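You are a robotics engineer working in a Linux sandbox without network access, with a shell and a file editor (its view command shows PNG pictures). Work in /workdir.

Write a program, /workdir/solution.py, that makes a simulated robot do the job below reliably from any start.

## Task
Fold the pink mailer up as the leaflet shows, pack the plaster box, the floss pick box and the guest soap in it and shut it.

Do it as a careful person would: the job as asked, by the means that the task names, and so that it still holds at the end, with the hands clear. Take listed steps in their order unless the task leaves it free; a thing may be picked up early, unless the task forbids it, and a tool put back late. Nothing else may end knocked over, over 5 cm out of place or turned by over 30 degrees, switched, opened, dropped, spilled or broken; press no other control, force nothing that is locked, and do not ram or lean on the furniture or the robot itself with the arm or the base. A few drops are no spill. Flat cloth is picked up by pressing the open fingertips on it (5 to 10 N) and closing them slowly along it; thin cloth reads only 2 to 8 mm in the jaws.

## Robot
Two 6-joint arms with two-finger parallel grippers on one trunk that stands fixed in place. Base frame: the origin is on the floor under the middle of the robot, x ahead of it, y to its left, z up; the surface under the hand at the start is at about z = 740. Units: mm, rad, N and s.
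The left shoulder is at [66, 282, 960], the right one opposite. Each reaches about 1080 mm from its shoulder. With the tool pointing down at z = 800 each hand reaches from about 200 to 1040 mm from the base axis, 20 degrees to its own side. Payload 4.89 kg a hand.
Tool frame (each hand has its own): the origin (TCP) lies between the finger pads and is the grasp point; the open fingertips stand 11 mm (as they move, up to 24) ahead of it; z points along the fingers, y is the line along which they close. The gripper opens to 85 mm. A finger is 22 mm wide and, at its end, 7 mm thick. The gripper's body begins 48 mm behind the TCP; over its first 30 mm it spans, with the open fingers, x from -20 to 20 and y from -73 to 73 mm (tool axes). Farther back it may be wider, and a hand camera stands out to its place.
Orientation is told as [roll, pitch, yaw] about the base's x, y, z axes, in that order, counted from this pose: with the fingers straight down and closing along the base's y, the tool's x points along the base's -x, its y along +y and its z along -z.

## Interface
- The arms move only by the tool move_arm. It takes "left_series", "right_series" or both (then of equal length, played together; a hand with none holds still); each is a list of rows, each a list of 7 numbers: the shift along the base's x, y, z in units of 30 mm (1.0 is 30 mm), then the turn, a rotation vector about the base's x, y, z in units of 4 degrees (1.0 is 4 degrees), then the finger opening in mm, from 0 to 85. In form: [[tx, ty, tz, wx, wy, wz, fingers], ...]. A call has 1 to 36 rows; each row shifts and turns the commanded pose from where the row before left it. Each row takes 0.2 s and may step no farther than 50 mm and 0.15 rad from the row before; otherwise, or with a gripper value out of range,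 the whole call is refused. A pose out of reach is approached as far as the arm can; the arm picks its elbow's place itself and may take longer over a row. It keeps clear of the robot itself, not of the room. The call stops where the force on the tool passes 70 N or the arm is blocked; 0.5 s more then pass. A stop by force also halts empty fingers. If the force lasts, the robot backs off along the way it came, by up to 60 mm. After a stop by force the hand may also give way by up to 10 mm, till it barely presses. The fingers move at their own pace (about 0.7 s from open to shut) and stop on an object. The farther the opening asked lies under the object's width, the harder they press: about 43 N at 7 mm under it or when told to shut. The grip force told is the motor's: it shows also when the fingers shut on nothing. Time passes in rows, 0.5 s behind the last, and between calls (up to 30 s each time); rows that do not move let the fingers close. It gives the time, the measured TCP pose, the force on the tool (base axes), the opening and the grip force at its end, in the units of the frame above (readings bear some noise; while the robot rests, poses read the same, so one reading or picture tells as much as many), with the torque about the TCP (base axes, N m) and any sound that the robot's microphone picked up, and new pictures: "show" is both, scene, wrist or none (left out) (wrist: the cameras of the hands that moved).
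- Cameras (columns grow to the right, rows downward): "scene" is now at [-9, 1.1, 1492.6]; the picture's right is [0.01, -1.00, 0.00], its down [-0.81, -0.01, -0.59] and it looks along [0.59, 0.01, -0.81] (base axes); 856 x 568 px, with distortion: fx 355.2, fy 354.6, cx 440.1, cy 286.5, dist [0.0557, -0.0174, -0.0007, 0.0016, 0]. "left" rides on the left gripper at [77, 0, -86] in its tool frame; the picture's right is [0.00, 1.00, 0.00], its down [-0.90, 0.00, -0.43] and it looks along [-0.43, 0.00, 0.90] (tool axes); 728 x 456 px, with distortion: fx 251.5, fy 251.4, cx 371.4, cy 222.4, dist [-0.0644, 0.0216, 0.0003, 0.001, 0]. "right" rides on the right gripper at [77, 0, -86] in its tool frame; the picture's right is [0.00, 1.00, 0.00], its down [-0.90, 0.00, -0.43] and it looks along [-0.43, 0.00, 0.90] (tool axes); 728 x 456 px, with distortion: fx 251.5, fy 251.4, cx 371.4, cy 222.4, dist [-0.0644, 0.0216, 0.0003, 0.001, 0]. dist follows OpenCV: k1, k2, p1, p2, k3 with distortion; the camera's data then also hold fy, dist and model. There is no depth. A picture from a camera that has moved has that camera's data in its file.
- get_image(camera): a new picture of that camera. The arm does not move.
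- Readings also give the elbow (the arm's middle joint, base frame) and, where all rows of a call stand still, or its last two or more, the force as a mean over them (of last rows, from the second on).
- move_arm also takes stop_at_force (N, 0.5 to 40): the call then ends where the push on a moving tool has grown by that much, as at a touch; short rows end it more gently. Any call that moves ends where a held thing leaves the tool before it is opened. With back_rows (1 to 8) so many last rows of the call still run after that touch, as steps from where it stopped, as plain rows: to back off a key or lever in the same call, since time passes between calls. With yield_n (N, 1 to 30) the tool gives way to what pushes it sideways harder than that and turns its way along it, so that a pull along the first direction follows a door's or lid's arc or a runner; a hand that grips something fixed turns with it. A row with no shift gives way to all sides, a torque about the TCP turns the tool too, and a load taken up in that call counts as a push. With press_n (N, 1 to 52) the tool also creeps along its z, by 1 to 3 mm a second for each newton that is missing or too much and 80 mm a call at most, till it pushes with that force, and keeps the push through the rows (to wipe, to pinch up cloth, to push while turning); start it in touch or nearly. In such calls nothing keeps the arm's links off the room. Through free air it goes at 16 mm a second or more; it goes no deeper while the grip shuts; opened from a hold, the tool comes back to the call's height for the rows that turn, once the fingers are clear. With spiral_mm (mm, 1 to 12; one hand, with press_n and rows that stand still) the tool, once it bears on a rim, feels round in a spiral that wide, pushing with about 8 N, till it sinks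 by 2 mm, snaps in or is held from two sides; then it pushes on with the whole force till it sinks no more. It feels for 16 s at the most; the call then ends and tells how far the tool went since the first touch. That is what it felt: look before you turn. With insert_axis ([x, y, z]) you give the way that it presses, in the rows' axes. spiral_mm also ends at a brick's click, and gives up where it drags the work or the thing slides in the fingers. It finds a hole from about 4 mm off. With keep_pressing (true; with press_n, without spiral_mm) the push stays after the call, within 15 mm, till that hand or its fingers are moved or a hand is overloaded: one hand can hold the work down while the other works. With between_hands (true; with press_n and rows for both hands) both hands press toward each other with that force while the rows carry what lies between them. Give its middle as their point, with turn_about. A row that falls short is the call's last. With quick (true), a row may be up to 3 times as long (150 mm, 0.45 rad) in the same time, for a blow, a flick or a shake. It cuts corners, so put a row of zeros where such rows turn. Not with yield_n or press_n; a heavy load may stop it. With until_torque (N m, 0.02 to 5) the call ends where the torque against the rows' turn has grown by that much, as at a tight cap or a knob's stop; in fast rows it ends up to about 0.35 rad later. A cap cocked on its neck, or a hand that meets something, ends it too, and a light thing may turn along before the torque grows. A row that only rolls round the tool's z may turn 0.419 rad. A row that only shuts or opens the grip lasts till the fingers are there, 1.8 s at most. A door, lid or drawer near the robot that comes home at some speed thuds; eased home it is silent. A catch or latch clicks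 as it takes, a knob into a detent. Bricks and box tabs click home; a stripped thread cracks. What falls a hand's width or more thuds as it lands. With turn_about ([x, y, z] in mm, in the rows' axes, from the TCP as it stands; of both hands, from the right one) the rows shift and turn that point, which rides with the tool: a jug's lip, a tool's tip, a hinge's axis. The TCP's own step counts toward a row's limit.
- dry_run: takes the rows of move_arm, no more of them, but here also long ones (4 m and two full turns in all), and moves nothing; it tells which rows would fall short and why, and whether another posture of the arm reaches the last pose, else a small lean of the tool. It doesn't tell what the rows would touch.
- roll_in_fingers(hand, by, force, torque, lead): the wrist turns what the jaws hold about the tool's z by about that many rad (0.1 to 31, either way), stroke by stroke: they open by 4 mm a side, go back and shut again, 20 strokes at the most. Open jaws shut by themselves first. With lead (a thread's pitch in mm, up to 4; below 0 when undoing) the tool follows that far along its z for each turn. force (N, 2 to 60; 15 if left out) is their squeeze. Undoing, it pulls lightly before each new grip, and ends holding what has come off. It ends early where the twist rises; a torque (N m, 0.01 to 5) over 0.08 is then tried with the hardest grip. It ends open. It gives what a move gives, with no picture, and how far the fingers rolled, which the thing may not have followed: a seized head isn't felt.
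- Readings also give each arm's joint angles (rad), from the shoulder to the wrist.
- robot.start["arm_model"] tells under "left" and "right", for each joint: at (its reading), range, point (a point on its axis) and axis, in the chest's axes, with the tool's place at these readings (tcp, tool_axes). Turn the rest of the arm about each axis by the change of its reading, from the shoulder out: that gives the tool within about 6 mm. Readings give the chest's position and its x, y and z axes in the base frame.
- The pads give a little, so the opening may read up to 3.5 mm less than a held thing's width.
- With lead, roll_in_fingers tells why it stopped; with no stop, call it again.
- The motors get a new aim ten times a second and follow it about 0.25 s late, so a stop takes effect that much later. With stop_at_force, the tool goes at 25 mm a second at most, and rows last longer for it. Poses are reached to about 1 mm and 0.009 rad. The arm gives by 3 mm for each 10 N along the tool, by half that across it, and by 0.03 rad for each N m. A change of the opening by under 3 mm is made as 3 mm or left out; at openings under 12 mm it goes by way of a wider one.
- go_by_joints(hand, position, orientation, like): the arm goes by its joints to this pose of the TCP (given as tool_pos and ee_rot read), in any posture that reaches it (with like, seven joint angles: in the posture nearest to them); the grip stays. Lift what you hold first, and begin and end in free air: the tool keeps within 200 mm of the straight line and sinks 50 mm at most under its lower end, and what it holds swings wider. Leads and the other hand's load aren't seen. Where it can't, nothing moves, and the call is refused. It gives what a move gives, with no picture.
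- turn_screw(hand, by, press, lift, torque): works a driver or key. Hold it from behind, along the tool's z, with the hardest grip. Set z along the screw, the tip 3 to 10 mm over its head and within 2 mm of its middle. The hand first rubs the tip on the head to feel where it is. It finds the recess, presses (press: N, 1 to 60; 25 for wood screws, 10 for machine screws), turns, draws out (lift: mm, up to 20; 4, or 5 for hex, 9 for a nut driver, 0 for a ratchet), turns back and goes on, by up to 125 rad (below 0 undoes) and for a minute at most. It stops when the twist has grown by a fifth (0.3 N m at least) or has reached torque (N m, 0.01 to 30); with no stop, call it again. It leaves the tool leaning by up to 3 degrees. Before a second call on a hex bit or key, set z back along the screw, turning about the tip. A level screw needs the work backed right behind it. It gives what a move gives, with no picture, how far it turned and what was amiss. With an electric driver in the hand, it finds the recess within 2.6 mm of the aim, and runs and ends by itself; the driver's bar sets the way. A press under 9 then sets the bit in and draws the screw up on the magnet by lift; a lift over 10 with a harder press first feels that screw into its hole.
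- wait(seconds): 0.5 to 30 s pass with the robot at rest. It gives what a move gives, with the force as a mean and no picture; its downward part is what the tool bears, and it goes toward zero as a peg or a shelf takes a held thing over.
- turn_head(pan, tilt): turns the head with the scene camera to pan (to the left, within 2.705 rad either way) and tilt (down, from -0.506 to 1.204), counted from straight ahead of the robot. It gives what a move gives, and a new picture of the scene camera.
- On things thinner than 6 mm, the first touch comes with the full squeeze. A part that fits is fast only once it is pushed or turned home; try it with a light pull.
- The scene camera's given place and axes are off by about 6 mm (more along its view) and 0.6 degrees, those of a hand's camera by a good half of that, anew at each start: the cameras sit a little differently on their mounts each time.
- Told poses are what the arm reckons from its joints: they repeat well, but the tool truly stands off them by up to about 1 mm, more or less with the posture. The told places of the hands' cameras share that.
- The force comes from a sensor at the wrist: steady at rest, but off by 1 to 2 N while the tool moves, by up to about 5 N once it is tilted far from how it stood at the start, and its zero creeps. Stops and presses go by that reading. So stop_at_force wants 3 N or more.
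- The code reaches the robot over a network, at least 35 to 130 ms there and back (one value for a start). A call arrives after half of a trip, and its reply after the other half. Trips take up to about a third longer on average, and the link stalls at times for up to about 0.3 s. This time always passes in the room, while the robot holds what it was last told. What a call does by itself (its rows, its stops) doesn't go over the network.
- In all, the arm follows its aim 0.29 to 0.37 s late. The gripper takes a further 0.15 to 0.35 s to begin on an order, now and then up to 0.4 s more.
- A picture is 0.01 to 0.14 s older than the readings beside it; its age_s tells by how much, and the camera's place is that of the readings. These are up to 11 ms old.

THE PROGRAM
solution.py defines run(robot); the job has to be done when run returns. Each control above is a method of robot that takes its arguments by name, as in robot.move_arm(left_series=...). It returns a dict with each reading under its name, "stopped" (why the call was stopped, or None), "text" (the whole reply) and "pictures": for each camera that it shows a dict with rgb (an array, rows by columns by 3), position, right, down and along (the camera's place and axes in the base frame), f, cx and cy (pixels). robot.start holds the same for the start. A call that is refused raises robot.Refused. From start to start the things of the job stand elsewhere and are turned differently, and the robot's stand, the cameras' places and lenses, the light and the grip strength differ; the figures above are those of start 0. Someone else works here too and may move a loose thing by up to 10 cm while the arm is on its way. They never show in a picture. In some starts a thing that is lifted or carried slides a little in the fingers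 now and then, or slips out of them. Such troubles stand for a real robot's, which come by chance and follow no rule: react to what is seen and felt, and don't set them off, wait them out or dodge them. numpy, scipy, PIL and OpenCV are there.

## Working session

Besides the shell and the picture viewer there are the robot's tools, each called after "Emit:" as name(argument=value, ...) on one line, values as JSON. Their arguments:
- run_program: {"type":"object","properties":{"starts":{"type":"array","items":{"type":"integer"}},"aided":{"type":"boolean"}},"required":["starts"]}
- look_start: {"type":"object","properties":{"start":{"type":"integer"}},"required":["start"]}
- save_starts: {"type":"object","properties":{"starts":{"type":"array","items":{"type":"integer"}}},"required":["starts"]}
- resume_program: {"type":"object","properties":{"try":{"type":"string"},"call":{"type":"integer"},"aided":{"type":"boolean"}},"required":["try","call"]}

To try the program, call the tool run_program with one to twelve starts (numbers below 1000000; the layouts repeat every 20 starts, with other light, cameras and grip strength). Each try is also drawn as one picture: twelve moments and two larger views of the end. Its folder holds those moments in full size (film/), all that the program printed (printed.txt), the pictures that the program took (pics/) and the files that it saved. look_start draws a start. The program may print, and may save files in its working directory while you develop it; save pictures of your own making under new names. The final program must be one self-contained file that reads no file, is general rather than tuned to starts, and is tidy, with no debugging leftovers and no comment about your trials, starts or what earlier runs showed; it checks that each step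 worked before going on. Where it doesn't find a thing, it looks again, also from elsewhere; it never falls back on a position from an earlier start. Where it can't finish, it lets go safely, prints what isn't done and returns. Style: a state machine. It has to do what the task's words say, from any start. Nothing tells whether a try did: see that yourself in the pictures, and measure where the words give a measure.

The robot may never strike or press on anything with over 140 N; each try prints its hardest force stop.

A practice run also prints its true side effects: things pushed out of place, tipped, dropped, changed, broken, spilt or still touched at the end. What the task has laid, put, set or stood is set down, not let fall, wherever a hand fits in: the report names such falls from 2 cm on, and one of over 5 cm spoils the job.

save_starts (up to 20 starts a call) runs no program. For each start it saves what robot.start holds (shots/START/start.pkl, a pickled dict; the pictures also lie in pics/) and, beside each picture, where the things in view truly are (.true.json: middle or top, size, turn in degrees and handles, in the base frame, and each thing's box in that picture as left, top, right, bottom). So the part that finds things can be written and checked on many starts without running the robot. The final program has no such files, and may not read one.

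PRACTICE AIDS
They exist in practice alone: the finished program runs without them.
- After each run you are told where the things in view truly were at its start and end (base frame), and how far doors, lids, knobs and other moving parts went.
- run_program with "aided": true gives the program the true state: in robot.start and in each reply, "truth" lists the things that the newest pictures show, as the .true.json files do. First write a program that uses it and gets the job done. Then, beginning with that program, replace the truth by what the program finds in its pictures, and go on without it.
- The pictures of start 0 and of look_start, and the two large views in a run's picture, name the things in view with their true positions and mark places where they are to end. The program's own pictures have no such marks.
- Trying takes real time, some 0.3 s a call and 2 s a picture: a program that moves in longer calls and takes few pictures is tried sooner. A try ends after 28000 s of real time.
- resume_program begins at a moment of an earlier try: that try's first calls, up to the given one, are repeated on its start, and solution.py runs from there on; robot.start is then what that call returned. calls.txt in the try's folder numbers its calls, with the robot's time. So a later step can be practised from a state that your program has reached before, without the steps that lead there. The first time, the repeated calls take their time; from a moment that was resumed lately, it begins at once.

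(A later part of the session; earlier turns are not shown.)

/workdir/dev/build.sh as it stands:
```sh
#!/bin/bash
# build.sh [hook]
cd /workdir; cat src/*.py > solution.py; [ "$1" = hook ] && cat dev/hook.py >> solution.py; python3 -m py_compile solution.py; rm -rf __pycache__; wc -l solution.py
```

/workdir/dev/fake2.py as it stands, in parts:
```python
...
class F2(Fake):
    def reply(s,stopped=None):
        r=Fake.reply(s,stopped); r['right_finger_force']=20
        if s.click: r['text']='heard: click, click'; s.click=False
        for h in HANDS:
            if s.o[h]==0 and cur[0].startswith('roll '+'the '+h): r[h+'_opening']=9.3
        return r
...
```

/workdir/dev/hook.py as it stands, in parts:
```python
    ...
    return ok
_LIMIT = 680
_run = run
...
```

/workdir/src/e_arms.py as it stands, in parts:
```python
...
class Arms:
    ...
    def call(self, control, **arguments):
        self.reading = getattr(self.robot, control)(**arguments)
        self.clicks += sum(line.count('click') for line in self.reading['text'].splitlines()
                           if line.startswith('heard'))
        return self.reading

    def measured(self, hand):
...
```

Emit:
run_program(starts=[1,2,3,4,5,6,7,8], aided=true)

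```text
start 1: the program ran to its end; ended at 3 s after 2 calls; force stops 0; side effects: none; picture: runs/017_start1/film.png
truly, at the start (base frame, mm): pink mailer middle [474.0, 300.0, 741.0], turned -119.0 degrees; plaster box middle [683.0, -106.0, 752.0], turned 86.0 degrees; pink mailer inside top [478.0, 298.0, 743.0], turned -119.0 degrees; floss pick box middle [600.0, -105.0, 752.0], turned 89.0 degrees; guest soap middle [517.0, -105.0, 753.0], turned 92.0 degrees; pink mailer left outer wall middle [540.0, 420.0, 741.0], turned to 0.0 degrees (shut 90.0, open 0.0); pink mailer left back ear middle [620.0, 360.0, 741.0], turned to 0.0 degrees (shut 90.0, open 0.0); pink mailer left wall top middle [560.0, 456.0, 741.0], turned to 0.0 degrees (shut 90.0, open 0.0); order tray middle [600.0, -105.0, 746.0], turned 89.0 degrees; pink mailer left inner wall middle [580.0, 493.0, 741.0], turned to 0.0 degrees (shut 90.0, open 0.0); pink mailer left front ear middle [447.0, 455.0, 741.0], turned to -0.0 degrees (shut 90.0, open 0.0); pink mailer back wall middle [562.0, 251.0, 741.0], turned to -0.0 degrees (shut 90.0, open 0.0); pink mailer left lid wing middle [704.0, 306.0, 741.0], turned to 0.0 degrees (shut 90.0, open 0.0); pink mailer front wall middle [387.0, 347.0, 741.0], turned to 0.0 degrees (shut 90.0, open 0.0); pink mailer lid middle [648.0, 204.0, 741.0], turned to 0.0 degrees (shut 90.0, open 0.0); pink mailer right back ear middle [502.0, 145.0, 741.0], turned to 0.0 degrees (shut 90.0, open 0.0)
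truly, at the end (base frame, mm): pink mailer middle [474.0, 300.0, 741.0], turned -119.0 degrees; plaster box middle [683.0, -106.0, 752.0], turned 86.0 degrees; pink mailer inside top [478.0, 298.0, 743.0], turned -119.0 degrees; floss pick box middle [600.0, -105.0, 752.0], turned 89.0 degrees; guest soap middle [517.0, -105.0, 753.0], turned 92.0 degrees; pink mailer right back ear middle [502.0, 145.0, 741.0], turned to 0.0 degrees (shut 90.0, open 0.0); pink mailer left front ear middle [447.0, 455.0, 741.0], turned to -0.0 degrees (shut 90.0, open 0.0); pink mailer left wall top middle [560.0, 456.0, 741.0], turned to 0.0 degrees (shut 90.0, open 0.0); pink mailer left outer wall middle [540.0, 420.0, 741.0], turned to 0.0 degrees (shut 90.0, open 0.0); pink mailer right outer wall middle [409.0, 179.0, 741.0], turned to -0.0 degrees (shut 90.0, open 0.0); pink mailer right wall top middle [388.0, 143.0, 741.0], turned to 0.0 degrees (shut 90.0, open 0.0); pink mailer left inner wall middle [580.0, 493.0, 741.0], turned to 0.0 degrees (shut 90.0, open 0.0); pink mailer right lid wing middle [593.0, 103.0, 741.0], turned to 0.0 degrees (shut 90.0, open 0.0); pink mailer right inner wall middle [369.0, 106.0, 741.0], turned to 0.0 degrees (shut 90.0, open 0.0); pink mailer back wall middle [562.0, 251.0, 741.0], turned to -0.0 degrees (shut 90.0, open 0.0); pink mailer front wall middle [387.0, 347.0, 741.0], turned to 0.0 degrees (shut 90.0, open 0.0)
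truly, parts that move: pink mailer left outer wall turns from 90 (shut) to 0 (open) degrees: 0 at the start, 0 to 0 on the way, 0 at the end; pink mailer left back ear turns from 90 (shut) to 0 (open) degrees: 0 at the start, 0 to 0 on the way, 0 at the end; pink mailer left wall top turns from 90 (shut) to 0 (open) degrees: 0 at the start, 0 to 0 on the way, 0 at the end; pink mailer left inner wall turns from 90 (shut) to 0 (open) degrees: 0 at the start, 0 to 0 on the way, 0 at the end; pink mailer left front ear turns from 90 (shut) to 0 (open) degrees: -0 at the start, -0 to -0 on the way, -0 at the end; pink mailer back wall turns from 90 (shut) to 0 (open) degrees: -0 at the start, -0 to -0 on the way, -0 at the end; pink mailer left lid wing turns from 90 (shut) to 0 (open) degrees: 0 at the start, 0 to 0 on the way, 0 at the end; pink mailer front wall turns from 90 (shut) to 0 (open) degrees: 0 at the start, 0 to 0 on the way, 0 at the end

start 2: the program ran to its end; ended at 3 s after 2 calls; force stops 0; side effects: none; picture: runs/017_start2/film.png
truly, at the start (base frame, mm): pink mailer middle [477.0, 353.0, 741.0], turned -103.0 degrees; plaster box middle [499.0, -156.0, 752.0], turned -63.0 degrees; pink mailer inside top [481.0, 352.0, 743.0], turned -103.0 degrees; floss pick box middle [571.0, -114.0, 752.0], turned -60.0 degrees; guest soap middle [643.0, -73.0, 753.0], turned -57.0 degrees; order tray middle [571.0, -114.0, 746.0], turned -60.0 degrees; pink mailer left outer wall middle [508.0, 486.0, 741.0], turned to 0.0 degrees (shut 90.0, open 0.0); pink mailer left wall top middle [518.0, 527.0, 741.0], turned to 0.0 degrees (shut 90.0, open 0.0); pink mailer left back ear middle [601.0, 450.0, 741.0], turned to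 0.0 degrees (shut 90.0, open 0.0); pink mailer left inner wall middle [527.0, 567.0, 741.0], turned to 0.0 degrees (shut 90.0, open 0.0); pink mailer left front ear middle [409.0, 495.0, 741.0], turned to -0.0 degrees (shut 90.0, open 0.0); pink mailer back wall middle [575.0, 330.0, 741.0], turned to -0.0 degrees (shut 90.0, open 0.0); pink mailer left lid wing middle [696.0, 421.0, 741.0], turned to 0.0 degrees (shut 90.0, open 0.0); pink mailer front wall middle [380.0, 375.0, 741.0], turned to 0.0 degrees (shut 90.0, open 0.0); pink mailer lid middle [670.0, 308.0, 741.0], turned to 0.0 degrees (shut 90.0, open 0.0); grey tub middle [568.0, -425.0, 760.0], turned -90.0 degrees
truly, at the end (base frame, mm): pink mailer middle [477.0, 353.0, 741.0], turned -103.0 degrees; plaster box middle [499.0, -156.0, 752.0], turned -63.0 degrees; pink mailer inside top [481.0, 352.0, 743.0], turned -103.0 degrees; floss pick box middle [571.0, -114.0, 752.0], turned -60.0 degrees; guest soap middle [643.0, -73.0, 753.0], turned -57.0 degrees; pink mailer left outer wall middle [508.0, 486.0, 741.0], turned to 0.0 degrees (shut 90.0, open 0.0); pink mailer right inner wall middle [427.0, 138.0, 741.0], turned to 0.0 degrees (shut 90.0, open 0.0); pink mailer left wall top middle [518.0, 527.0, 741.0], turned to 0.0 degrees (shut 90.0, open 0.0); pink mailer right wall top middle [437.0, 179.0, 741.0], turned to 0.0 degrees (shut 90.0, open 0.0); pink mailer left front ear middle [409.0, 495.0, 741.0], turned to -0.0 degrees (shut 90.0, open 0.0); pink mailer right outer wall middle [446.0, 219.0, 741.0], turned to -0.0 degrees (shut 90.0, open 0.0); pink mailer left inner wall middle [527.0, 567.0, 741.0], turned to 0.0 degrees (shut 90.0, open 0.0); pink mailer right back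 ear middle [545.0, 211.0, 741.0], turned to 0.0 degrees (shut 90.0, open 0.0); pink mailer left back ear middle [601.0, 450.0, 741.0], turned to 0.0 degrees (shut 90.0, open 0.0); pink mailer front wall middle [380.0, 375.0, 741.0], turned to 0.0 degrees (shut 90.0, open 0.0); pink mailer back wall middle [575.0, 330.0, 741.0], turned to -0.0 degrees (shut 90.0, open 0.0)
truly, parts that move: pink mailer left outer wall turns from 90 (shut) to 0 (open) degrees: 0 at the start, 0 to 0 on the way, 0 at the end; pink mailer left wall top turns from 90 (shut) to 0 (open) degrees: 0 at the start, 0 to 0 on the way, 0 at the end; pink mailer left back ear turns from 90 (shut) to 0 (open) degrees: 0 at the start, 0 to 0 on the way, 0 at the end; pink mailer left inner wall turns from 90 (shut) to 0 (open) degrees: 0 at the start, 0 to 0 on the way, 0 at the end; pink mailer left front ear turns from 90 (shut) to 0 (open) degrees: -0 at the start, -0 to -0 on the way, -0 at the end; pink mailer back wall turns from 90 (shut) to 0 (open) degrees: -0 at the start, -0 to -0 on the way, -0 at the end; pink mailer left lid wing turns from 90 (shut) to 0 (open) degrees: 0 at the start, 0 to 0 on the way, 0 at the end; pink mailer front wall turns from 90 (shut) to 0 (open) degrees: 0 at the start, 0 to 0 on the way, 0 at the end

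start 3: the program ran to its end; ended at 4 s after 2 calls; force stops 0; side effects: none; picture: runs/017_start3/film.png
truly, at the start (base frame, mm): pink mailer middle [503.0, 253.0, 741.0], turned -137.0 degrees; plaster box middle [618.0, -148.0, 752.0], turned 124.0 degrees; pink mailer inside top [505.0, 250.0, 743.0], turned -137.0 degrees; floss pick box middle [552.0, -198.0, 752.0], turned 127.0 degrees; guest soap middle [485.0, -248.0, 753.0], turned 130.0 degrees; pink mailer left back ear middle [660.0, 265.0, 741.0], turned to 0.0 degrees (shut 90.0, open 0.0); pink mailer left outer wall middle [602.0, 347.0, 741.0], turned to 0.0 degrees (shut 90.0, open 0.0); pink mailer left wall top middle [633.0, 375.0, 741.0], turned to 0.0 degrees (shut 90.0, open 0.0); pink mailer back wall middle [571.0, 180.0, 741.0], turned to -0.0 degrees (shut 90.0, open 0.0); pink mailer left inner wall middle [663.0, 404.0, 741.0], turned to 0.0 degrees (shut 90.0, open 0.0); pink mailer left lid wing middle [723.0, 188.0, 741.0], turned to 0.0 degrees (shut 90.0, open 0.0); pink mailer left front ear middle [524.0, 409.0, 741.0], turned to -0.0 degrees (shut 90.0, open 0.0); pink mailer lid middle [639.0, 108.0, 741.0], turned to 0.0 degrees (shut 90.0, open 0.0); pink mailer front wall middle [434.0, 325.0, 741.0], turned to 0.0 degrees (shut 90.0, open 0.0); pink mailer right back ear middle [481.0, 97.0, 741.0], turned to 0.0 degrees (shut 90.0, open 0.0); grey tub middle [568.0, -475.0, 760.0], turned -90.0 degrees
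truly, at the end (base frame, mm): pink mailer middle [503.0, 253.0, 741.0], turned -137.0 degrees; plaster box middle [618.0, -148.0, 752.0], turned 124.0 degrees; pink mailer inside top [505.0, 250.0, 743.0], turned -137.0 degrees; floss pick box middle [552.0, -198.0, 752.0], turned 127.0 degrees; guest soap middle [485.0, -248.0, 753.0], turned 130.0 degrees; pink mailer right back ear middle [481.0, 97.0, 741.0], turned to 0.0 degrees (shut 90.0, open 0.0); pink mailer left front ear middle [524.0, 409.0, 741.0], turned to -0.0 degrees (shut 90.0, open 0.0); pink mailer right lid wing middle [554.0, 29.0, 741.0], turned to 0.0 degrees (shut 90.0, open 0.0); pink mailer front wall middle [434.0, 325.0, 741.0], turned to 0.0 degrees (shut 90.0, open 0.0); pink mailer left outer wall middle [602.0, 347.0, 741.0], turned to 0.0 degrees (shut 90.0, open 0.0); pink mailer back wall middle [571.0, 180.0, 741.0], turned to -0.0 degrees (shut 90.0, open 0.0); pink mailer right outer wall middle [403.0, 159.0, 741.0], turned to -0.0 degrees (shut 90.0, open 0.0); pink mailer right wall top middle [372.0, 130.0, 741.0], turned to 0.0 degrees (shut 90.0, open 0.0); pink mailer left wall top middle [633.0, 375.0, 741.0], turned to 0.0 degrees (shut 90.0, open 0.0); pink mailer lid middle [639.0, 108.0, 741.0], turned to 0.0 degrees (shut 90.0, open 0.0); pink mailer right inner wall middle [342.0, 102.0, 741.0], turned to 0.0 degrees (shut 90.0, open 0.0)
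truly, parts that move: pink mailer left back ear turns from 90 (shut) to 0 (open) degrees: 0 at the start, 0 to 0 on the way, 0 at the end; pink mailer left outer wall turns from 90 (shut) to 0 (open) degrees: 0 at the start, 0 to 0 on the way, 0 at the end; pink mailer left wall top turns from 90 (shut) to 0 (open) degrees: 0 at the start, 0 to 0 on the way, 0 at the end; pink mailer back wall turns from 90 (shut) to 0 (open) degrees: -0 at the start, -0 to -0 on the way, -0 at the end; pink mailer left inner wall turns from 90 (shut) to 0 (open) degrees: 0 at the start, 0 to 0 on the way, 0 at the end; pink mailer left lid wing turns from 90 (shut) to 0 (open) degrees: 0 at the start, 0 to 0 on the way, 0 at the end; pink mailer left front ear turns from 90 (shut) to 0 (open) degrees: -0 at the start, -0 to -0 on the way, -0 at the end; pink mailer lid turns from 90 (shut) to 0 (open) degrees: 0 at the start, 0 to 0 on the way, 0 at the end

start 4: the program ran to its end; ended at 3 s after 2 calls; force stops 0; side effects: none; picture: runs/017_start4/film.png
truly, at the start (base frame, mm): pink mailer middle [536.0, 266.0, 741.0], turned -83.0 degrees; plaster box middle [583.0, -224.0, 752.0], turned -16.0 degrees; pink mailer inside top [540.0, 266.0, 743.0], turned -83.0 degrees; floss pick box middle [601.0, -143.0, 752.0], turned -13.0 degrees; guest soap middle [620.0, -62.0, 753.0], turned -10.0 degrees; pink mailer left back ear middle [618.0, 400.0, 741.0], turned to 0.0 degrees (shut 90.0, open 0.0); order tray middle [601.0, -143.0, 746.0], turned -13.0 degrees; pink mailer left lid wing middle [718.0, 406.0, 741.0], turned to 0.0 degrees (shut 90.0, open 0.0); pink mailer left outer wall middle [519.0, 402.0, 741.0], turned to 0.0 degrees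 (shut 90.0, open 0.0); pink mailer left wall top middle [513.0, 443.0, 741.0], turned to 0.0 degrees (shut 90.0, open 0.0); pink mailer left inner wall middle [508.0, 484.0, 741.0], turned to 0.0 degrees (shut 90.0, open 0.0); grey tub middle [618.0, -425.0, 760.0], turned -90.0 degrees; pink mailer back wall middle [635.0, 279.0, 741.0], turned to -0.0 degrees (shut 90.0, open 0.0); pink mailer lid middle [733.0, 291.0, 741.0], turned to 0.0 degrees (shut 90.0, open 0.0); pink mailer left front ear middle [422.0, 375.0, 741.0], turned to -0.0 degrees (shut 90.0, open 0.0); pink mailer tuck flap middle [827.0, 303.0, 741.0], turned to -0.0 degrees (shut 90.0, open 0.0)
truly, at the end (base frame, mm): pink mailer middle [536.0, 266.0, 741.0], turned -83.0 degrees; plaster box middle [583.0, -224.0, 752.0], turned -16.0 degrees; pink mailer inside top [540.0, 266.0, 743.0], turned -83.0 degrees; floss pick box middle [601.0, -143.0, 752.0], turned -13.0 degrees; guest soap middle [620.0, -62.0, 753.0], turned -10.0 degrees; pink mailer right wall top middle [558.0, 88.0, 741.0], turned to 0.0 degrees (shut 90.0, open 0.0); pink mailer left wall top middle [513.0, 443.0, 741.0], turned to 0.0 degrees (shut 90.0, open 0.0); pink mailer right outer wall middle [553.0, 130.0, 741.0], turned to -0.0 degrees (shut 90.0, open 0.0); pink mailer left inner wall middle [508.0, 484.0, 741.0], turned to 0.0 degrees (shut 90.0, open 0.0); pink mailer left outer wall middle [519.0, 402.0, 741.0], turned to 0.0 degrees (shut 90.0, open 0.0); pink mailer right inner wall middle [564.0, 48.0, 741.0], turned to 0.0 degrees (shut 90.0, open 0.0); pink mailer left back ear middle [618.0, 400.0, 741.0], turned to 0.0 degrees (shut 90.0, open 0.0); pink mailer right front ear middle [453.0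, 132.0, 741.0], turned to -0.0 degrees (shut 90.0, open 0.0); pink mailer right back ear middle [649.0, 157.0, 741.0], turned to 0.0 degrees (shut 90.0, open 0.0); pink mailer left front ear middle [422.0, 375.0, 741.0], turned to -0.0 degrees (shut 90.0, open 0.0); pink mailer left lid wing middle [718.0, 406.0, 741.0], turned to 0.0 degrees (shut 90.0, open 0.0)
truly, parts that move: pink mailer left back ear turns from 90 (shut) to 0 (open) degrees: 0 at the start, 0 to 0 on the way, 0 at the end; pink mailer left lid wing turns from 90 (shut) to 0 (open) degrees: 0 at the start, 0 to 0 on the way, 0 at the end; pink mailer left outer wall turns from 90 (shut) to 0 (open) degrees: 0 at the start, 0 to 0 on the way, 0 at the end; pink mailer left wall top turns from 90 (shut) to 0 (open) degrees: 0 at the start, 0 to 0 on the way, 0 at the end; pink mailer left inner wall turns from 90 (shut) to 0 (open) degrees: 0 at the start, 0 to 0 on the way, 0 at the end; pink mailer back wall turns from 90 (shut) to 0 (open) degrees: -0 at the start, -0 to -0 on the way, -0 at the end; pink mailer lid turns from 90 (shut) to 0 (open) degrees: 0 at the start, 0 to 0 on the way, 0 at the end; pink mailer left front ear turns from 90 (shut) to 0 (open) degrees: -0 at the start, -0 to -0 on the way, -0 at the end

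start 5: the program ran to its end; ended at 4 s after 2 calls; force stops 0; side effects: none; picture: runs/017_start5/film.png
truly, at the start (base frame, mm): pink mailer middle [415.0, 141.0, 741.0], turned -99.0 degrees; plaster box middle [349.0, -177.0, 752.0], turned 166.0 degrees; pink mailer inside top [419.0, 141.0, 743.0], turned -99.0 degrees; floss pick box middle [333.0, -258.0, 752.0], turned 169.0 degrees; guest soap middle [317.0, -340.0, 753.0], turned 172.0 degrees; pink mailer left lid wing middle [629.0, 226.0, 741.0], turned to 0.0 degrees (shut 90.0, open 0.0); pink mailer tuck flap middle [705.0, 98.0, 741.0], turned to -0.0 degrees (shut 90.0, open 0.0); pink mailer lid middle [612.0, 112.0, 741.0], turned to -0.0 degrees (shut 90.0, open 0.0); mailer leaflet middle [894.0, 80.0, 873.0], turned -91.0 degrees; pink mailer left back ear middle [531.0, 248.0, 741.0], turned to 0.0 degrees (shut 90.0, open 0.0); pink mailer back wall middle [515.0, 126.0, 741.0], turned to -0.0 degrees (shut 90.0, open 0.0); grey tub middle [518.0, -525.0, 760.0], turned -90.0 degrees; pink mailer right lid wing middle [594.0, -3.0, 741.0], turned to 0.0 degrees (shut 90.0, open 0.0); pink mailer right back ear middle [495.0, 5.0, 741.0], turned to 0.0 degrees (shut 90.0, open 0.0); pink mailer left outer wall middle [436.0, 277.0, 741.0], turned to 0.0 degrees (shut 90.0, open 0.0); pink mailer left wall top middle [442.0, 318.0, 741.0], turned to 0.0 degrees (shut 90.0, open 0.0)
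truly, at the end (base frame, mm): pink mailer middle [415.0, 141.0, 741.0], turned -99.0 degrees; plaster box middle [349.0, -177.0, 752.0], turned 166.0 degrees; pink mailer inside top [419.0, 141.0, 743.0], turned -99.0 degrees; floss pick box middle [333.0, -258.0, 752.0], turned 169.0 degrees; guest soap middle [317.0, -340.0, 753.0], turned 172.0 degrees; pink mailer left wall top middle [442.0, 318.0, 741.0], turned to 0.0 degrees (shut 90.0, open 0.0); pink mailer left outer wall middle [436.0, 277.0, 741.0], turned to 0.0 degrees (shut 90.0, open 0.0); pink mailer left inner wall middle [448.0, 359.0, 741.0], turned to 0.0 degrees (shut 90.0, open 0.0); pink mailer right back ear middle [495.0, 5.0, 741.0], turned to 0.0 degrees (shut 90.0, open 0.0); pink mailer right wall top middle [389.0, -36.0, 741.0], turned to 0.0 degrees (shut 90.0, open 0.0); pink mailer right outer wall middle [395.0, 6.0, 741.0], turned to 0.0 degrees (shut 90.0, open 0.0); pink mailer right inner wall middle [383.0, -76.0, 741.0], turned to 0.0 degrees (shut 90.0, open 0.0); pink mailer left back ear middle [531.0, 248.0, 741.0], turned to 0.0 degrees (shut 90.0, open 0.0); pink mailer left front ear middle [336.0, 277.0, 741.0], turned to -0.0 degrees (shut 90.0, open 0.0); pink mailer right lid wing middle [594.0, -3.0, 741.0], turned to 0.0 degrees (shut 90.0, open 0.0); pink mailer back wall middle [515.0, 126.0, 741.0], turned to -0.0 degrees (shut 90.0, open 0.0)
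truly, parts that move: pink mailer left lid wing turns from 90 (shut) to 0 (open) degrees: 0 at the start, 0 to 0 on the way, 0 at the end; pink mailer tuck flap turns from 90 (shut) to 0 (open) degrees: -0 at the start, -0 to -0 on the way, -0 at the end; pink mailer lid turns from 90 (shut) to 0 (open) degrees: -0 at the start, -0 to -0 on the way, -0 at the end; pink mailer left back ear turns from 90 (shut) to 0 (open) degrees: 0 at the start, 0 to 0 on the way, 0 at the end; pink mailer back wall turns from 90 (shut) to 0 (open) degrees: -0 at the start, -0 to -0 on the way, -0 at the end; pink mailer right lid wing turns from 90 (shut) to 0 (open) degrees: 0 at the start, 0 to 0 on the way, 0 at the end; pink mailer right back ear turns from 90 (shut) to 0 (open) degrees: 0 at the start, 0 to 0 on the way, 0 at the end; pink mailer left outer wall turns from 90 (shut) to 0 (open) degrees: 0 at the start, 0 to 0 on the way, 0 at the end

start 6: the program ran to its end; ended at 3 s after 2 calls; force stops 0; side effects: none; picture: runs/017_start6/film.png
truly, at the start (base frame, mm): pink mailer middle [484.0, 138.0, 741.0], turned -128.0 degrees; plaster box middle [554.0, -440.0, 752.0], turned -15.0 degrees; pink mailer inside top [487.0, 136.0, 743.0], turned -128.0 degrees; floss pick box middle [572.0, -359.0, 752.0], turned -12.0 degrees; guest soap middle [589.0, -278.0, 753.0], turned -9.0 degrees; order tray middle [572.0, -359.0, 746.0], turned -12.0 degrees; pink mailer back wall middle [563.0, 77.0, 741.0], turned to -0.0 degrees (shut 90.0, open 0.0); pink mailer left back ear middle [637.0, 175.0, 741.0], turned to 0.0 degrees (shut 90.0, open 0.0); pink mailer lid middle [641.0, 17.0, 741.0], turned to 0.0 degrees (shut 90.0,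 open 0.0); pink mailer left lid wing middle [712.0, 109.0, 741.0], turned to 0.0 degrees (shut 90.0, open 0.0); pink mailer right lid wing middle [570.0, -75.0, 741.0], turned to 0.0 degrees (shut 90.0, open 0.0); pink mailer left outer wall middle [567.0, 247.0, 741.0], turned to 0.0 degrees (shut 90.0, open 0.0); grey tub middle [568.0, -625.0, 760.0], turned -90.0 degrees; pink mailer left wall top middle [593.0, 280.0, 741.0], turned to 0.0 degrees (shut 90.0, open 0.0); pink mailer right back ear middle [487.0, -19.0, 741.0], turned to 0.0 degrees (shut 90.0, open 0.0); pink mailer tuck flap middle [716.0, -41.0, 741.0], turned to -0.0 degrees (shut 90.0, open 0.0)
truly, at the end (base frame, mm): pink mailer middle [484.0, 138.0, 741.0], turned -128.0 degrees; plaster box middle [554.0, -440.0, 752.0], turned -15.0 degrees; pink mailer inside top [487.0, 136.0, 743.0], turned -128.0 degrees; floss pick box middle [572.0, -359.0, 752.0], turned -12.0 degrees; guest soap middle [589.0, -278.0, 753.0], turned -9.0 degrees; pink mailer right back ear middle [487.0, -19.0, 741.0], turned to 0.0 degrees (shut 90.0, open 0.0); pink mailer left front ear middle [480.0, 295.0, 741.0], turned to -0.0 degrees (shut 90.0, open 0.0); pink mailer right lid wing middle [570.0, -75.0, 741.0], turned to 0.0 degrees (shut 90.0, open 0.0); pink mailer left outer wall middle [567.0, 247.0, 741.0], turned to 0.0 degrees (shut 90.0, open 0.0); pink mailer left wall top middle [593.0, 280.0, 741.0], turned to 0.0 degrees (shut 90.0, open 0.0); pink mailer right outer wall middle [400.0, 29.0, 741.0], turned to -0.0 degrees (shut 90.0, open 0.0); pink mailer right wall top middle [375.0, -4.0, 741.0], turned to 0.0 degrees (shut 90.0, open 0.0); pink mailer left inner wall middle [618.0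, 312.0, 741.0], turned to 0.0 degrees (shut 90.0, open 0.0); pink mailer back wall middle [563.0, 77.0, 741.0], turned to -0.0 degrees (shut 90.0, open 0.0); pink mailer right inner wall middle [350.0, -36.0, 741.0], turned to 0.0 degrees (shut 90.0, open 0.0); pink mailer front wall middle [405.0, 199.0, 741.0], turned to 0.0 degrees (shut 90.0, open 0.0)
truly, parts that move: pink mailer back wall turns from 90 (shut) to 0 (open) degrees: -0 at the start, -0 to -0 on the way, -0 at the end; pink mailer left back ear turns from 90 (shut) to 0 (open) degrees: 0 at the start, 0 to 0 on the way, 0 at the end; pink mailer lid turns from 90 (shut) to 0 (open) degrees: 0 at the start, 0 to 0 on the way, 0 at the end; pink mailer left lid wing turns from 90 (shut) to 0 (open) degrees: 0 at the start, 0 to 0 on the way, 0 at the end; pink mailer right lid wing turns from 90 (shut) to 0 (open) degrees: 0 at the start, 0 to 0 on the way, 0 at the end; pink mailer left outer wall turns from 90 (shut) to 0 (open) degrees: 0 at the start, 0 to 0 on the way, 0 at the end; pink mailer left wall top turns from 90 (shut) to 0 (open) degrees: 0 at the start, 0 to 0 on the way, 0 at the end; pink mailer right back ear turns from 90 (shut) to 0 (open) degrees: 0 at the start, 0 to 0 on the way, 0 at the end

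start 7: the program ran to its end; ended at 3 s after 2 calls; force stops 0; side effects: none; picture: runs/017_start7/film.png
truly, at the start (base frame, mm): pink mailer middle [547.0, 258.0, 741.0], turned -70.0 degrees; plaster box middle [600.0, -263.0, 752.0], turned 41.0 degrees; pink mailer inside top [551.0, 259.0, 743.0], turned -70.0 degrees; floss pick box middle [543.0, -203.0, 752.0], turned 44.0 degrees; guest soap middle [485.0, -143.0, 753.0], turned 47.0 degrees; pink mailer left lid wing middle [694.0, 435.0, 741.0], turned to 0.0 degrees (shut 90.0, open 0.0); pink mailer left back ear middle [598.0, 407.0, 741.0], turned to 0.0 degrees (shut 90.0, open 0.0); order tray middle [543.0, -203.0, 746.0], turned 44.0 degrees; pink mailer back wall middle [641.0, 292.0, 741.0], turned to -0.0 degrees (shut 90.0, open 0.0); pink mailer lid middle [734.0, 326.0, 741.0], turned to 0.0 degrees (shut 90.0, open 0.0); pink mailer left outer wall middle [500.0, 387.0, 741.0], turned to 0.0 degrees (shut 90.0, open 0.0); pink mailer left wall top middle [486.0, 426.0, 741.0], turned to 0.0 degrees (shut 90.0, open 0.0); pink mailer tuck flap middle [823.0, 358.0, 741.0], turned to -0.0 degrees (shut 90.0, open 0.0); pink mailer left inner wall middle [472.0, 465.0, 741.0], turned to 0.0 degrees (shut 90.0, open 0.0); pink mailer right lid wing middle [773.0, 216.0, 741.0], turned to 0.0 degrees (shut 90.0, open 0.0); pink mailer right back ear middle [682.0, 176.0, 741.0], turned to 0.0 degrees (shut 90.0, open 0.0)
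truly, at the end (base frame, mm): pink mailer middle [547.0, 258.0, 741.0], turned -70.0 degrees; plaster box middle [600.0, -263.0, 752.0], turned 41.0 degrees; pink mailer inside top [551.0, 259.0, 743.0], turned -70.0 degrees; floss pick box middle [543.0, -203.0, 752.0], turned 44.0 degrees; guest soap middle [485.0, -143.0, 753.0], turned 47.0 degrees; pink mailer right front ear middle [496.0, 109.0, 741.0], turned to -0.0 degrees (shut 90.0, open 0.0); pink mailer left wall top middle [486.0, 426.0, 741.0], turned to 0.0 degrees (shut 90.0, open 0.0); pink mailer left back ear middle [598.0, 407.0, 741.0], turned to 0.0 degrees (shut 90.0, open 0.0); pink mailer right wall top middle [608.0, 90.0, 741.0], turned to 0.0 degrees (shut 90.0, open 0.0); pink mailer right outer wall middle [594.0, 129.0, 741.0], turned to -0.0 degrees (shut 90.0, open 0.0); pink mailer left outer wall middle [500.0, 387.0, 741.0], turned to 0.0 degrees (shut 90.0, open 0.0); pink mailer left inner wall middle [472.0, 465.0, 741.0], turned to 0.0 degrees (shut 90.0, open 0.0); pink mailer right inner wall middle [622.0, 51.0, 741.0], turned to 0.0 degrees (shut 90.0, open 0.0); pink mailer left lid wing middle [694.0, 435.0, 741.0], turned to 0.0 degrees (shut 90.0, open 0.0); pink mailer front wall middle [453.0, 224.0, 741.0], turned to 0.0 degrees (shut 90.0, open 0.0); pink mailer right back ear middle [682.0, 176.0, 741.0], turned to 0.0 degrees (shut 90.0, open 0.0)
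truly, parts that move: pink mailer left lid wing turns from 90 (shut) to 0 (open) degrees: 0 at the start, 0 to 0 on the way, 0 at the end; pink mailer left back ear turns from 90 (shut) to 0 (open) degrees: 0 at the start, 0 to 0 on the way, 0 at the end; pink mailer back wall turns from 90 (shut) to 0 (open) degrees: -0 at the start, -0 to -0 on the way, -0 at the end; pink mailer lid turns from 90 (shut) to 0 (open) degrees: 0 at the start, 0 to 0 on the way, 0 at the end; pink mailer left outer wall turns from 90 (shut) to 0 (open) degrees: 0 at the start, 0 to 0 on the way, 0 at the end; pink mailer left wall top turns from 90 (shut) to 0 (open) degrees: 0 at the start, 0 to 0 on the way, 0 at the end; pink mailer tuck flap turns from 90 (shut) to 0 (open) degrees: -0 at the start, -0 to -0 on the way, -0 at the end; pink mailer left inner wall turns from 90 (shut) to 0 (open) degrees: 0 at the start, 0 to 0 on the way, 0 at the end

start 8: the program ran to its end; ended at 4 s after 2 calls; force stops 0; side effects: none; picture: runs/017_start8/film.png
truly, at the start (base frame, mm): pink mailer middle [501.0, 79.0, 741.0], turned -127.0 degrees; plaster box middle [631.0, -389.0, 752.0], turned 44.0 degrees; pink mailer inside top [504.0, 76.0, 743.0], turned -127.0 degrees; floss pick box middle [570.0, -332.0, 752.0], turned 47.0 degrees; guest soap middle [510.0, -276.0, 753.0], turned 50.0 degrees; pink mailer left back ear middle [653.0, 119.0, 741.0], turned to 0.0 degrees (shut 90.0, open 0.0); pink mailer back wall middle [582.0, 19.0, 741.0], turned to -0.0 degrees (shut 90.0, open 0.0); pink mailer left lid wing middle [729.0, 54.0, 741.0], turned to 0.0 degrees (shut 90.0, open 0.0); pink mailer lid middle [661.0, -39.0, 741.0], turned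 to -0.0 degrees (shut 90.0, open 0.0); pink mailer left outer wall middle [583.0, 189.0, 741.0], turned to 0.0 degrees (shut 90.0, open 0.0); pink mailer tuck flap middle [737.0, -96.0, 741.0], turned to -0.0 degrees (shut 90.0, open 0.0); pink mailer left wall top middle [608.0, 223.0, 741.0], turned to 0.0 degrees (shut 90.0, open 0.0); pink mailer right back ear middle [507.0, -78.0, 741.0], turned to 0.0 degrees (shut 90.0, open 0.0); pink mailer right lid wing middle [591.0, -132.0, 741.0], turned to 0.0 degrees (shut 90.0, open 0.0); order tray middle [570.0, -332.0, 746.0], turned 47.0 degrees; pink mailer left inner wall middle [632.0, 256.0, 741.0], turned to 0.0 degrees (shut 90.0, open 0.0)
truly, at the end (base frame, mm): pink mailer middle [501.0, 79.0, 741.0], turned -127.0 degrees; plaster box middle [631.0, -389.0, 752.0], turned 44.0 degrees; pink mailer inside top [504.0, 76.0, 743.0], turned -127.0 degrees; floss pick box middle [570.0, -332.0, 752.0], turned 47.0 degrees; guest soap middle [510.0, -276.0, 753.0], turned 50.0 degrees; pink mailer right back ear middle [507.0, -78.0, 741.0], turned to 0.0 degrees (shut 90.0, open 0.0); pink mailer left front ear middle [495.0, 236.0, 741.0], turned to -0.0 degrees (shut 90.0, open 0.0); pink mailer right lid wing middle [591.0, -132.0, 741.0], turned to 0.0 degrees (shut 90.0, open 0.0); pink mailer left outer wall middle [583.0, 189.0, 741.0], turned to 0.0 degrees (shut 90.0, open 0.0); pink mailer left wall top middle [608.0, 223.0, 741.0], turned to 0.0 degrees (shut 90.0, open 0.0); pink mailer right outer wall middle [419.0, -31.0, 741.0], turned to 0.0 degrees (shut 90.0, open 0.0); pink mailer right wall top middle [395.0, -65.0, 741.0], turned to 0.0 degrees (shut 90.0, open 0.0); pink mailer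 left inner wall middle [632.0, 256.0, 741.0], turned to 0.0 degrees (shut 90.0, open 0.0); pink mailer right inner wall middle [370.0, -98.0, 741.0], turned to 0.0 degrees (shut 90.0, open 0.0); pink mailer front wall middle [421.0, 138.0, 741.0], turned to 0.0 degrees (shut 90.0, open 0.0); pink mailer back wall middle [582.0, 19.0, 741.0], turned to -0.0 degrees (shut 90.0, open 0.0)
truly, parts that move: pink mailer left back ear turns from 90 (shut) to 0 (open) degrees: 0 at the start, 0 to 0 on the way, 0 at the end; pink mailer back wall turns from 90 (shut) to 0 (open) degrees: -0 at the start, -0 to -0 on the way, -0 at the end; pink mailer left lid wing turns from 90 (shut) to 0 (open) degrees: 0 at the start, 0 to 0 on the way, 0 at the end; pink mailer lid turns from 90 (shut) to 0 (open) degrees: -0 at the start, -0 to -0 on the way, -0 at the end; pink mailer left outer wall turns from 90 (shut) to 0 (open) degrees: 0 at the start, 0 to 0 on the way, 0 at the end; pink mailer tuck flap turns from 90 (shut) to 0 (open) degrees: -0 at the start, -0 to -0 on the way, -0 at the end; pink mailer left wall top turns from 90 (shut) to 0 (open) degrees: 0 at the start, 0 to 0 on the way, 0 at the end; pink mailer right back ear turns from 90 (shut) to 0 (open) degrees: 0 at the start, 0 to 0 on the way, 0 at the end
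```

```bash
cd /workdir && cat runs/017_start1/log.txt | tail -20; cat runs/017_start1/calls.txt | cut -c1-200
```

```text
  File "solution.py", line 1433, in run
    if enter(job, name):
       ~~~~~^^^^^^^^^^^
  File "solution.py", line 1532, in enter
    ok = _enter(job, name)
  File "solution.py", line 1420, in enter
    return STATES[name].step(job, *STATES[name].arguments)
           ~~~~~~~~~~~~~~~~~^^^^^^^^^^^^^^^^^^^^^^^^^^^^^^
  File "solution.py", line 955, in measure_blank
    pictures += [mailer.picture(hand) for hand in HANDS]
                 ~~~~~~~~~~~~~~^^^^^^
  File "solution.py", line 687, in picture
    data = self.arms.call('get_image', camera=camera)['pictures'][camera]
           ~~~~~~~~~~~~~~^^^^^^^^^^^^^^^^^^^^^^^^^^^^
  File "solution.py", line 1473, in _call2
    r = _call(self, control, **k); _D['t'] = r['clock']
                                             ~^^^^^^^^^
KeyError: 'clock'

end t=3
1 3.2 s move_arm
2 3.3 s get_image
```

```bash
cd /workdir && grep -n "get_image" dev/lib4.py dev/fake2.py | head; sed -n 1,60p dev/lib4.py | cut -c1-220; cat dev/fake2.py | cut -c1-200
```

```text
dev/lib4.py:40:            r=s.robot.get_image(camera=cam); s.note(r); s.n+=1
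import numpy as np, json, time, os
from scipy.spatial.transform import Rotation as Rot
np.set_printoptions(precision=1,suppress=True,linewidth=200)
R0=np.diag([-1.,1,-1])
X,Y,Z=np.eye(3)
A=lambda *v:np.array(v,float)
sin=lambda d:np.sin(np.radians(d)); cos=lambda d:np.cos(np.radians(d))
def rot(axis,deg):
    a=np.array(axis,float); return Rot.from_rotvec(a/np.linalg.norm(a)*np.radians(deg)).as_matrix()
def ori(yaw=0,lu=0,lv=0):
    l=np.hypot(lu,lv); R=rot(Z,yaw)@R0
    return R if l<1e-6 else rot([-lv,lu,0],l)@R
def tipz(o): return 11+np.sqrt(57.5**2-(37-(85-o)/2)**2)-44
def pose_of(r,h):
    return np.array(r[h+'_tool_pos'],float), Rot.from_euler('xyz',r[h+'_ee_rot']).as_matrix()@R0
LOG=open('log.txt','w'); T0=time.time()
def print(*a):
    LOG.write(' '.join(str(x) for x in a)+'\n'); LOG.flush()
try: START=int(os.getcwd().split('start')[-1].split('_')[0])
except Exception: START=0
SHORT={'front wall':'F','back wall':'B','lid':'lid','tuck flap':'flap'}
H=('left','right')
class Bot:
    def __init__(s,robot):
        s.robot=robot; s.r=robot.start; s.n=0
        s.cmd={h:pose_of(s.r,h) for h in H}
        s.grip={h:float(np.clip(s.r[h+'_opening'],0,85)) for h in H}
        for h in H:
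            if s.grip[h]<2: s.grip[h]=0
        s.T={}; s.C=A(0,0,740); s.M=np.eye(3); s.ang={}; s.last={}; s.watch=(); s.holder=None
        s.note(robot.start)
    def note(s,r):
        s.clicks=getattr(s,'clicks',0)+sum(l.count('click') for l in r.get('text','').split('\n') if l.startswith('heard'))
        for t in r.get('truth',[]):
            n=t['name'].replace('pink mailer ',''); s.T[n]=t
            if 'now' in t: s.ang[SHORT.get(n,''.join(w[0] for w in n.split()))]=t['now']
    def angles(s,tag='',cams=('scene',),frame=False):
        seen={}; m=''
        for cam in cams:
            r=s.robot.get_image(camera=cam); s.note(r); s.n+=1
            for t in r['truth']:
                n=t['name'].replace('pink mailer ','')
                if 'now' in t: seen[SHORT.get(n,''.join(w[0] for w in n.split()))]=t['now']
                if n=='pink mailer': m='M%d,%d,%.0f%s'%(*t['centre'][:2],t['yaw']+90,' tilt%s'%t['tilt'] if t['tilt'] else '')
        print('  #%d t=%.0f'%(s.n,s.r['clock']),tag,m,' '.join('%s=%.0f'%kv for kv in sorted(seen.items()) if abs(kv[1]-s.last.get(kv[0],0))>1.2 or kv[0] in s.watch))
        s.last.update({k:v for k,v in seen.items() if abs(v-s.last.get(k,0))>1.2})
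        if frame: s.frame()
    def frame(s):
        m=s.T['pink mailer']; s.C=A(*m['centre'][:2],740); s.M=rot(Z,m['yaw']+90)
    def W(s,p): return s.C+s.M@np.array(p,float)
    def pose(s,p,R,o=0,y=0,step=None):
        w=(s.W(p-R@A(0,y,tipz(o))),s.M@R,o)
        return w if step is None else w+(step,)
    def tip(s,h):
        p,R=pose_of(s.r,h); return s.M.T@(p+R[:,2]*tipz(np.clip(s.r[h+'_opening'],0,85))-s.C)
    def force(s,h): return s.M.T@np.array(s.r[h+'_force'],float)
    def rows(s,h,way,step=48,rstep=0.148):
        p0,Rr=s.cmd[h]; rows=[]
        for w in way:
            p=p0 if w is None else np.array(w[0],float); w=w or (p,)
"""offline flow, reach and clearance check: python3 dev/fake2.py layout [v]"""
import sys,os,glob,json,io,contextlib
sys.path.insert(0,'/workdir/dev')
from fake import Fake
n=int(sys.argv[1]); verbose=len(sys.argv)>2
exec(''.join(open(f).read() for f in sorted(glob.glob('/workdir/src/*.py'))))
np.set_printoptions(precision=0,suppress=True,linewidth=200)
import cv2
def gripper(p,R,o):
    pts=[];t=tip_ahead(o)
    for d,xh,yh in((0,11,7),(20,11,10),(38,11,20),(51,19.5,32),(70,19.5,48),(87,19.5,61)):
        y=yh+o/2*max(0.15,1-d/87)
        for sy in(-1,1):
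            for sx in(-1,1): pts+=[(sx*xh,sy*y,t-d)]+([(sx*xh,sy*o/2,t-d)] if d<45 else [])
    nf=len([q for q in pts if q[2]>t-45])
    for d in(52,80,110,140,170,200,240):
        pts+=[(41*cos(a),41*sin(a),-d) for a in range(0,360,30)]
    pts+=[(77+a,b,-95+c) for a in(-20,20) for b in(-21,0,21) for c in(-18,18)]
    pts=np.array(pts); return p+pts@R.T,pts[:,2]>t-45
def clearance(P,state):
    best=(1e9,'')
    for name,(axes,shift) in panel_frames(state).items():
        q=(P-shift)@axes; poly=np.float32(PANELS[name][3])
        for a in q[np.abs(q[:,2])<30]:
            d=max(-cv2.pointPolygonTest(poly,(float(a[0]),float(a[1])),True),0)
            best=min(best,(np.hypot(d,a[2]-1.5),name))
    return best
class F2(Fake):
    def reply(s,stopped=None):
        r=Fake.reply(s,stopped); r['right_finger_force']=20
        if s.click: r['text']='heard: click, click'; s.click=False
        for h in HANDS:
            if s.o[h]==0 and cur[0].startswith('roll '+'the '+h): r[h+'_opening']=9.3
        return r
    click=False
    def move_arm(s,**k):
        i=len(s.trace); buf=io.StringIO()
        if k.get('stop_at_force')==6: del k['stop_at_force']
        if k.get('press_n')==52 and 'lock' in cur[0]: s.click=True
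        with contextlib.redirect_stdout(buf): r=Fake.move_arm(s,**k)
        if k.get('press_n')==12 and 'measure' in cur[0]: s.p[RIGHT][2]=744.53+tip_ahead(76)*cos(8); r=s.reply()
        if buf.getvalue(): print('  ',cur[0],buf.getvalue()[:170].strip())
        if verbose:
            for h in HANDS:
                if h+'_series' in k:
                    out=''
                    for j,tr in enumerate(s.trace[i:]):
                        P,fing=gripper(*tr[h][:3]); a=clearance(P[fing],job[0].mailer.state); b=clearance(P[~fing],job[0].mailer.state)
                        out+='B' if b[0]<8 else 'f' if a[0]<6 else '.'
                    print('%-28s'%cur[0],h[0],out,job[0].mailer.local(job[0].arms.tip(h)))
        return r
cur=[''];job=[None]
f=F2(n); T={t['name']:t for t in f.truth}; m=T['pink mailer']
def look(self,expected=()):
    self.state.update(expected); self.loose|=set(expected)
    if 'left back ear in' in cur[0]: self.state['back']=78
    return True
Mailer.look=look
Mailer.picture=lambda self,c,centre=None:job[0].overview
_fit=fit_mailer
def fit_mailer(p,s,*a):
    st={**s,'x':m['centre'][0],'y':m['centre'][1],'yaw':m['yaw']+90}
    return _fit([Picture(k,v,job[0].mailer.mount).learn_table(vec(550,100,740)) for k,v in f.start['pictures'].items()],st,dict(x=.5,y=.5,yaw=.3),(25,16,9,4,2.5),True)
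Picture.votes=lambda s,fr:vec(500,0)
Job.spot=lambda s,p,name,guess=None:(vec(*T[name]['centre'][:2],744),T[name]['yaw'])
Job.shows_in_box=lambda s,n:True
_enter=enter
def enter(j,name):
    job[0]=j; cur[0]=name; return _enter(j,name)
run(f); print(n,'calls',f.n,'time',round(f.t))
```

```bash
cd /workdir && python3 - <<'E'
import re
p='src/e_arms.py'; s=open(p).read()
s=s.replace('''        self.reading = getattr(self.robot, control)(**arguments)
        self.clicks += sum(line.count('click') for line in self.reading['text'].splitlines()
                           if line.startswith('heard'))
        return self.reading
''','''        reply = getattr(self.robot, control)(**arguments)
        self.reading = {**self.reading, **reply}
        self.clicks += sum(line.count('click') for line in reply.get('text', '').splitlines() if line.startswith('heard'))
        return reply
''')
open(p,'w').write(s)
p='dev/hook.py'; s=open(p).read()
s=s.replace("_D['t'] = r['clock']","_D['t'] = self.reading['clock']").replace("_LIMIT = 680","_LIMIT = 50")
open(p,'w').write(s)
E
dev/build.sh hook
```

```text
1543 solution.py
```

Emit:
run_program(starts=[3], aided=true)

```text
start 3: the program ran to its end; ended at 73 s after 46 calls; force stops 2, the hardest at 70 N; side effects: none; picture: runs/018_start3/film.png
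truly, at the start (base frame, mm): pink mailer middle [503.0, 253.0, 741.0], turned -137.0 degrees; plaster box middle [618.0, -148.0, 752.0], turned 124.0 degrees; pink mailer inside top [505.0, 250.0, 743.0], turned -137.0 degrees; floss pick box middle [552.0, -198.0, 752.0], turned 127.0 degrees; guest soap middle [485.0, -248.0, 753.0], turned 130.0 degrees; pink mailer left back ear middle [660.0, 265.0, 741.0], turned to 0.0 degrees (shut 90.0, open 0.0); pink mailer left outer wall middle [602.0, 347.0, 741.0], turned to 0.0 degrees (shut 90.0, open 0.0); pink mailer left wall top middle [633.0, 375.0, 741.0], turned to 0.0 degrees (shut 90.0, open 0.0); pink mailer back wall middle [571.0, 180.0, 741.0], turned to -0.0 degrees (shut 90.0, open 0.0); pink mailer left inner wall middle [663.0, 404.0, 741.0], turned to 0.0 degrees (shut 90.0, open 0.0); pink mailer left lid wing middle [723.0, 188.0, 741.0], turned to 0.0 degrees (shut 90.0, open 0.0); pink mailer left front ear middle [524.0, 409.0, 741.0], turned to -0.0 degrees (shut 90.0, open 0.0); pink mailer lid middle [639.0, 108.0, 741.0], turned to 0.0 degrees (shut 90.0, open 0.0); pink mailer front wall middle [434.0, 325.0, 741.0], turned to 0.0 degrees (shut 90.0, open 0.0); pink mailer right back ear middle [481.0, 97.0, 741.0], turned to 0.0 degrees (shut 90.0, open 0.0); grey tub middle [568.0, -475.0, 760.0], turned -90.0 degrees
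truly, at the end (base frame, mm): pink mailer middle [466.0, 222.0, 742.0], turned -128.0 degrees; plaster box middle [618.0, -148.0, 752.0], turned 124.0 degrees; pink mailer inside top [469.0, 220.0, 743.0], turned -128.0 degrees; floss pick box middle [552.0, -198.0, 752.0], turned 127.0 degrees; guest soap middle [485.0, -248.0, 753.0], turned 130.0 degrees; pink mailer right wall top middle [356.0, 81.0, 742.0], turned to -0.0 degrees (shut 90.0, open 0.0); pink mailer right outer wall middle [382.0, 114.0, 742.0], turned to 0.0 degrees (shut 90.0, open 0.0); pink mailer right inner wall middle [331.0, 48.0, 742.0], turned to -0.0 degrees (shut 90.0, open 0.0); pink mailer right front ear middle [312.0, 185.0, 742.0], turned to 0.0 degrees (shut 90.0, open 0.0); pink mailer right back ear middle [469.0, 65.0, 742.0], turned to 0.0 degrees (shut 90.0, open 0.0); pink mailer front wall middle [387.0, 283.0, 742.0], turned to 0.0 degrees (shut 90.0, open 0.0); pink mailer left front ear middle [462.0, 380.0, 742.0], turned to 0.0 degrees (shut 90.0, open 0.0); pink mailer left inner wall middle [600.0, 396.0, 742.0], turned to 0.0 degrees (shut 90.0, open 0.0); pink mailer left wall top middle [575.0, 364.0, 742.0], turned to 0.0 degrees (shut 90.0, open 0.0); pink mailer back wall middle [545.0, 161.0, 742.0], turned to -0.0 degrees (shut 90.0, open 0.0); pink mailer left outer wall middle [549.0, 331.0, 742.0], turned to 0.0 degrees (shut 90.0, open 0.0)
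truly, parts that move: pink mailer left back ear turns from 90 (shut) to 0 (open) degrees: 0 at the start, 0 to 0 on the way, 0 at the end; pink mailer left outer wall turns from 90 (shut) to 0 (open) degrees: 0 at the start, 0 to 0 on the way, 0 at the end; pink mailer left wall top turns from 90 (shut) to 0 (open) degrees: 0 at the start, 0 to 0 on the way, 0 at the end; pink mailer back wall turns from 90 (shut) to 0 (open) degrees: -0 at the start, -0 to -0 on the way, -0 at the end; pink mailer left inner wall turns from 90 (shut) to 0 (open) degrees: 0 at the start, 0 to 0 on the way, 0 at the end; pink mailer left lid wing turns from 90 (shut) to 0 (open) degrees: 0 at the start, 0 to 0 on the way, 0 at the end; pink mailer left front ear turns from 90 (shut) to 0 (open) degrees: -0 at the start, -0 to -0 on the way, 0 at the end; pink mailer lid turns from 90 (shut) to 0 (open) degrees: 0 at the start, 0 to 0 on the way, -0 at the end
Stopped: time. Not done: lift the flap, lift the front if it lies handy, raise the back, lift the front, fold the back up, fold the front up, fold the left back ear in, square the back, fold the left front ear in, lift the left lining, roll the left wall, lock the left wall, fold the right back ear in, fold the right front ear in, lift the right lining, roll the right wall, lock the right wall, pick the plaster box, pack the plaster box, pick the floss pick box, pack the floss pick box, pick the guest soap, pack the guest soap, fold the flap, fold the right wing, fold the left wing, shut the lid, stand clear.
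```

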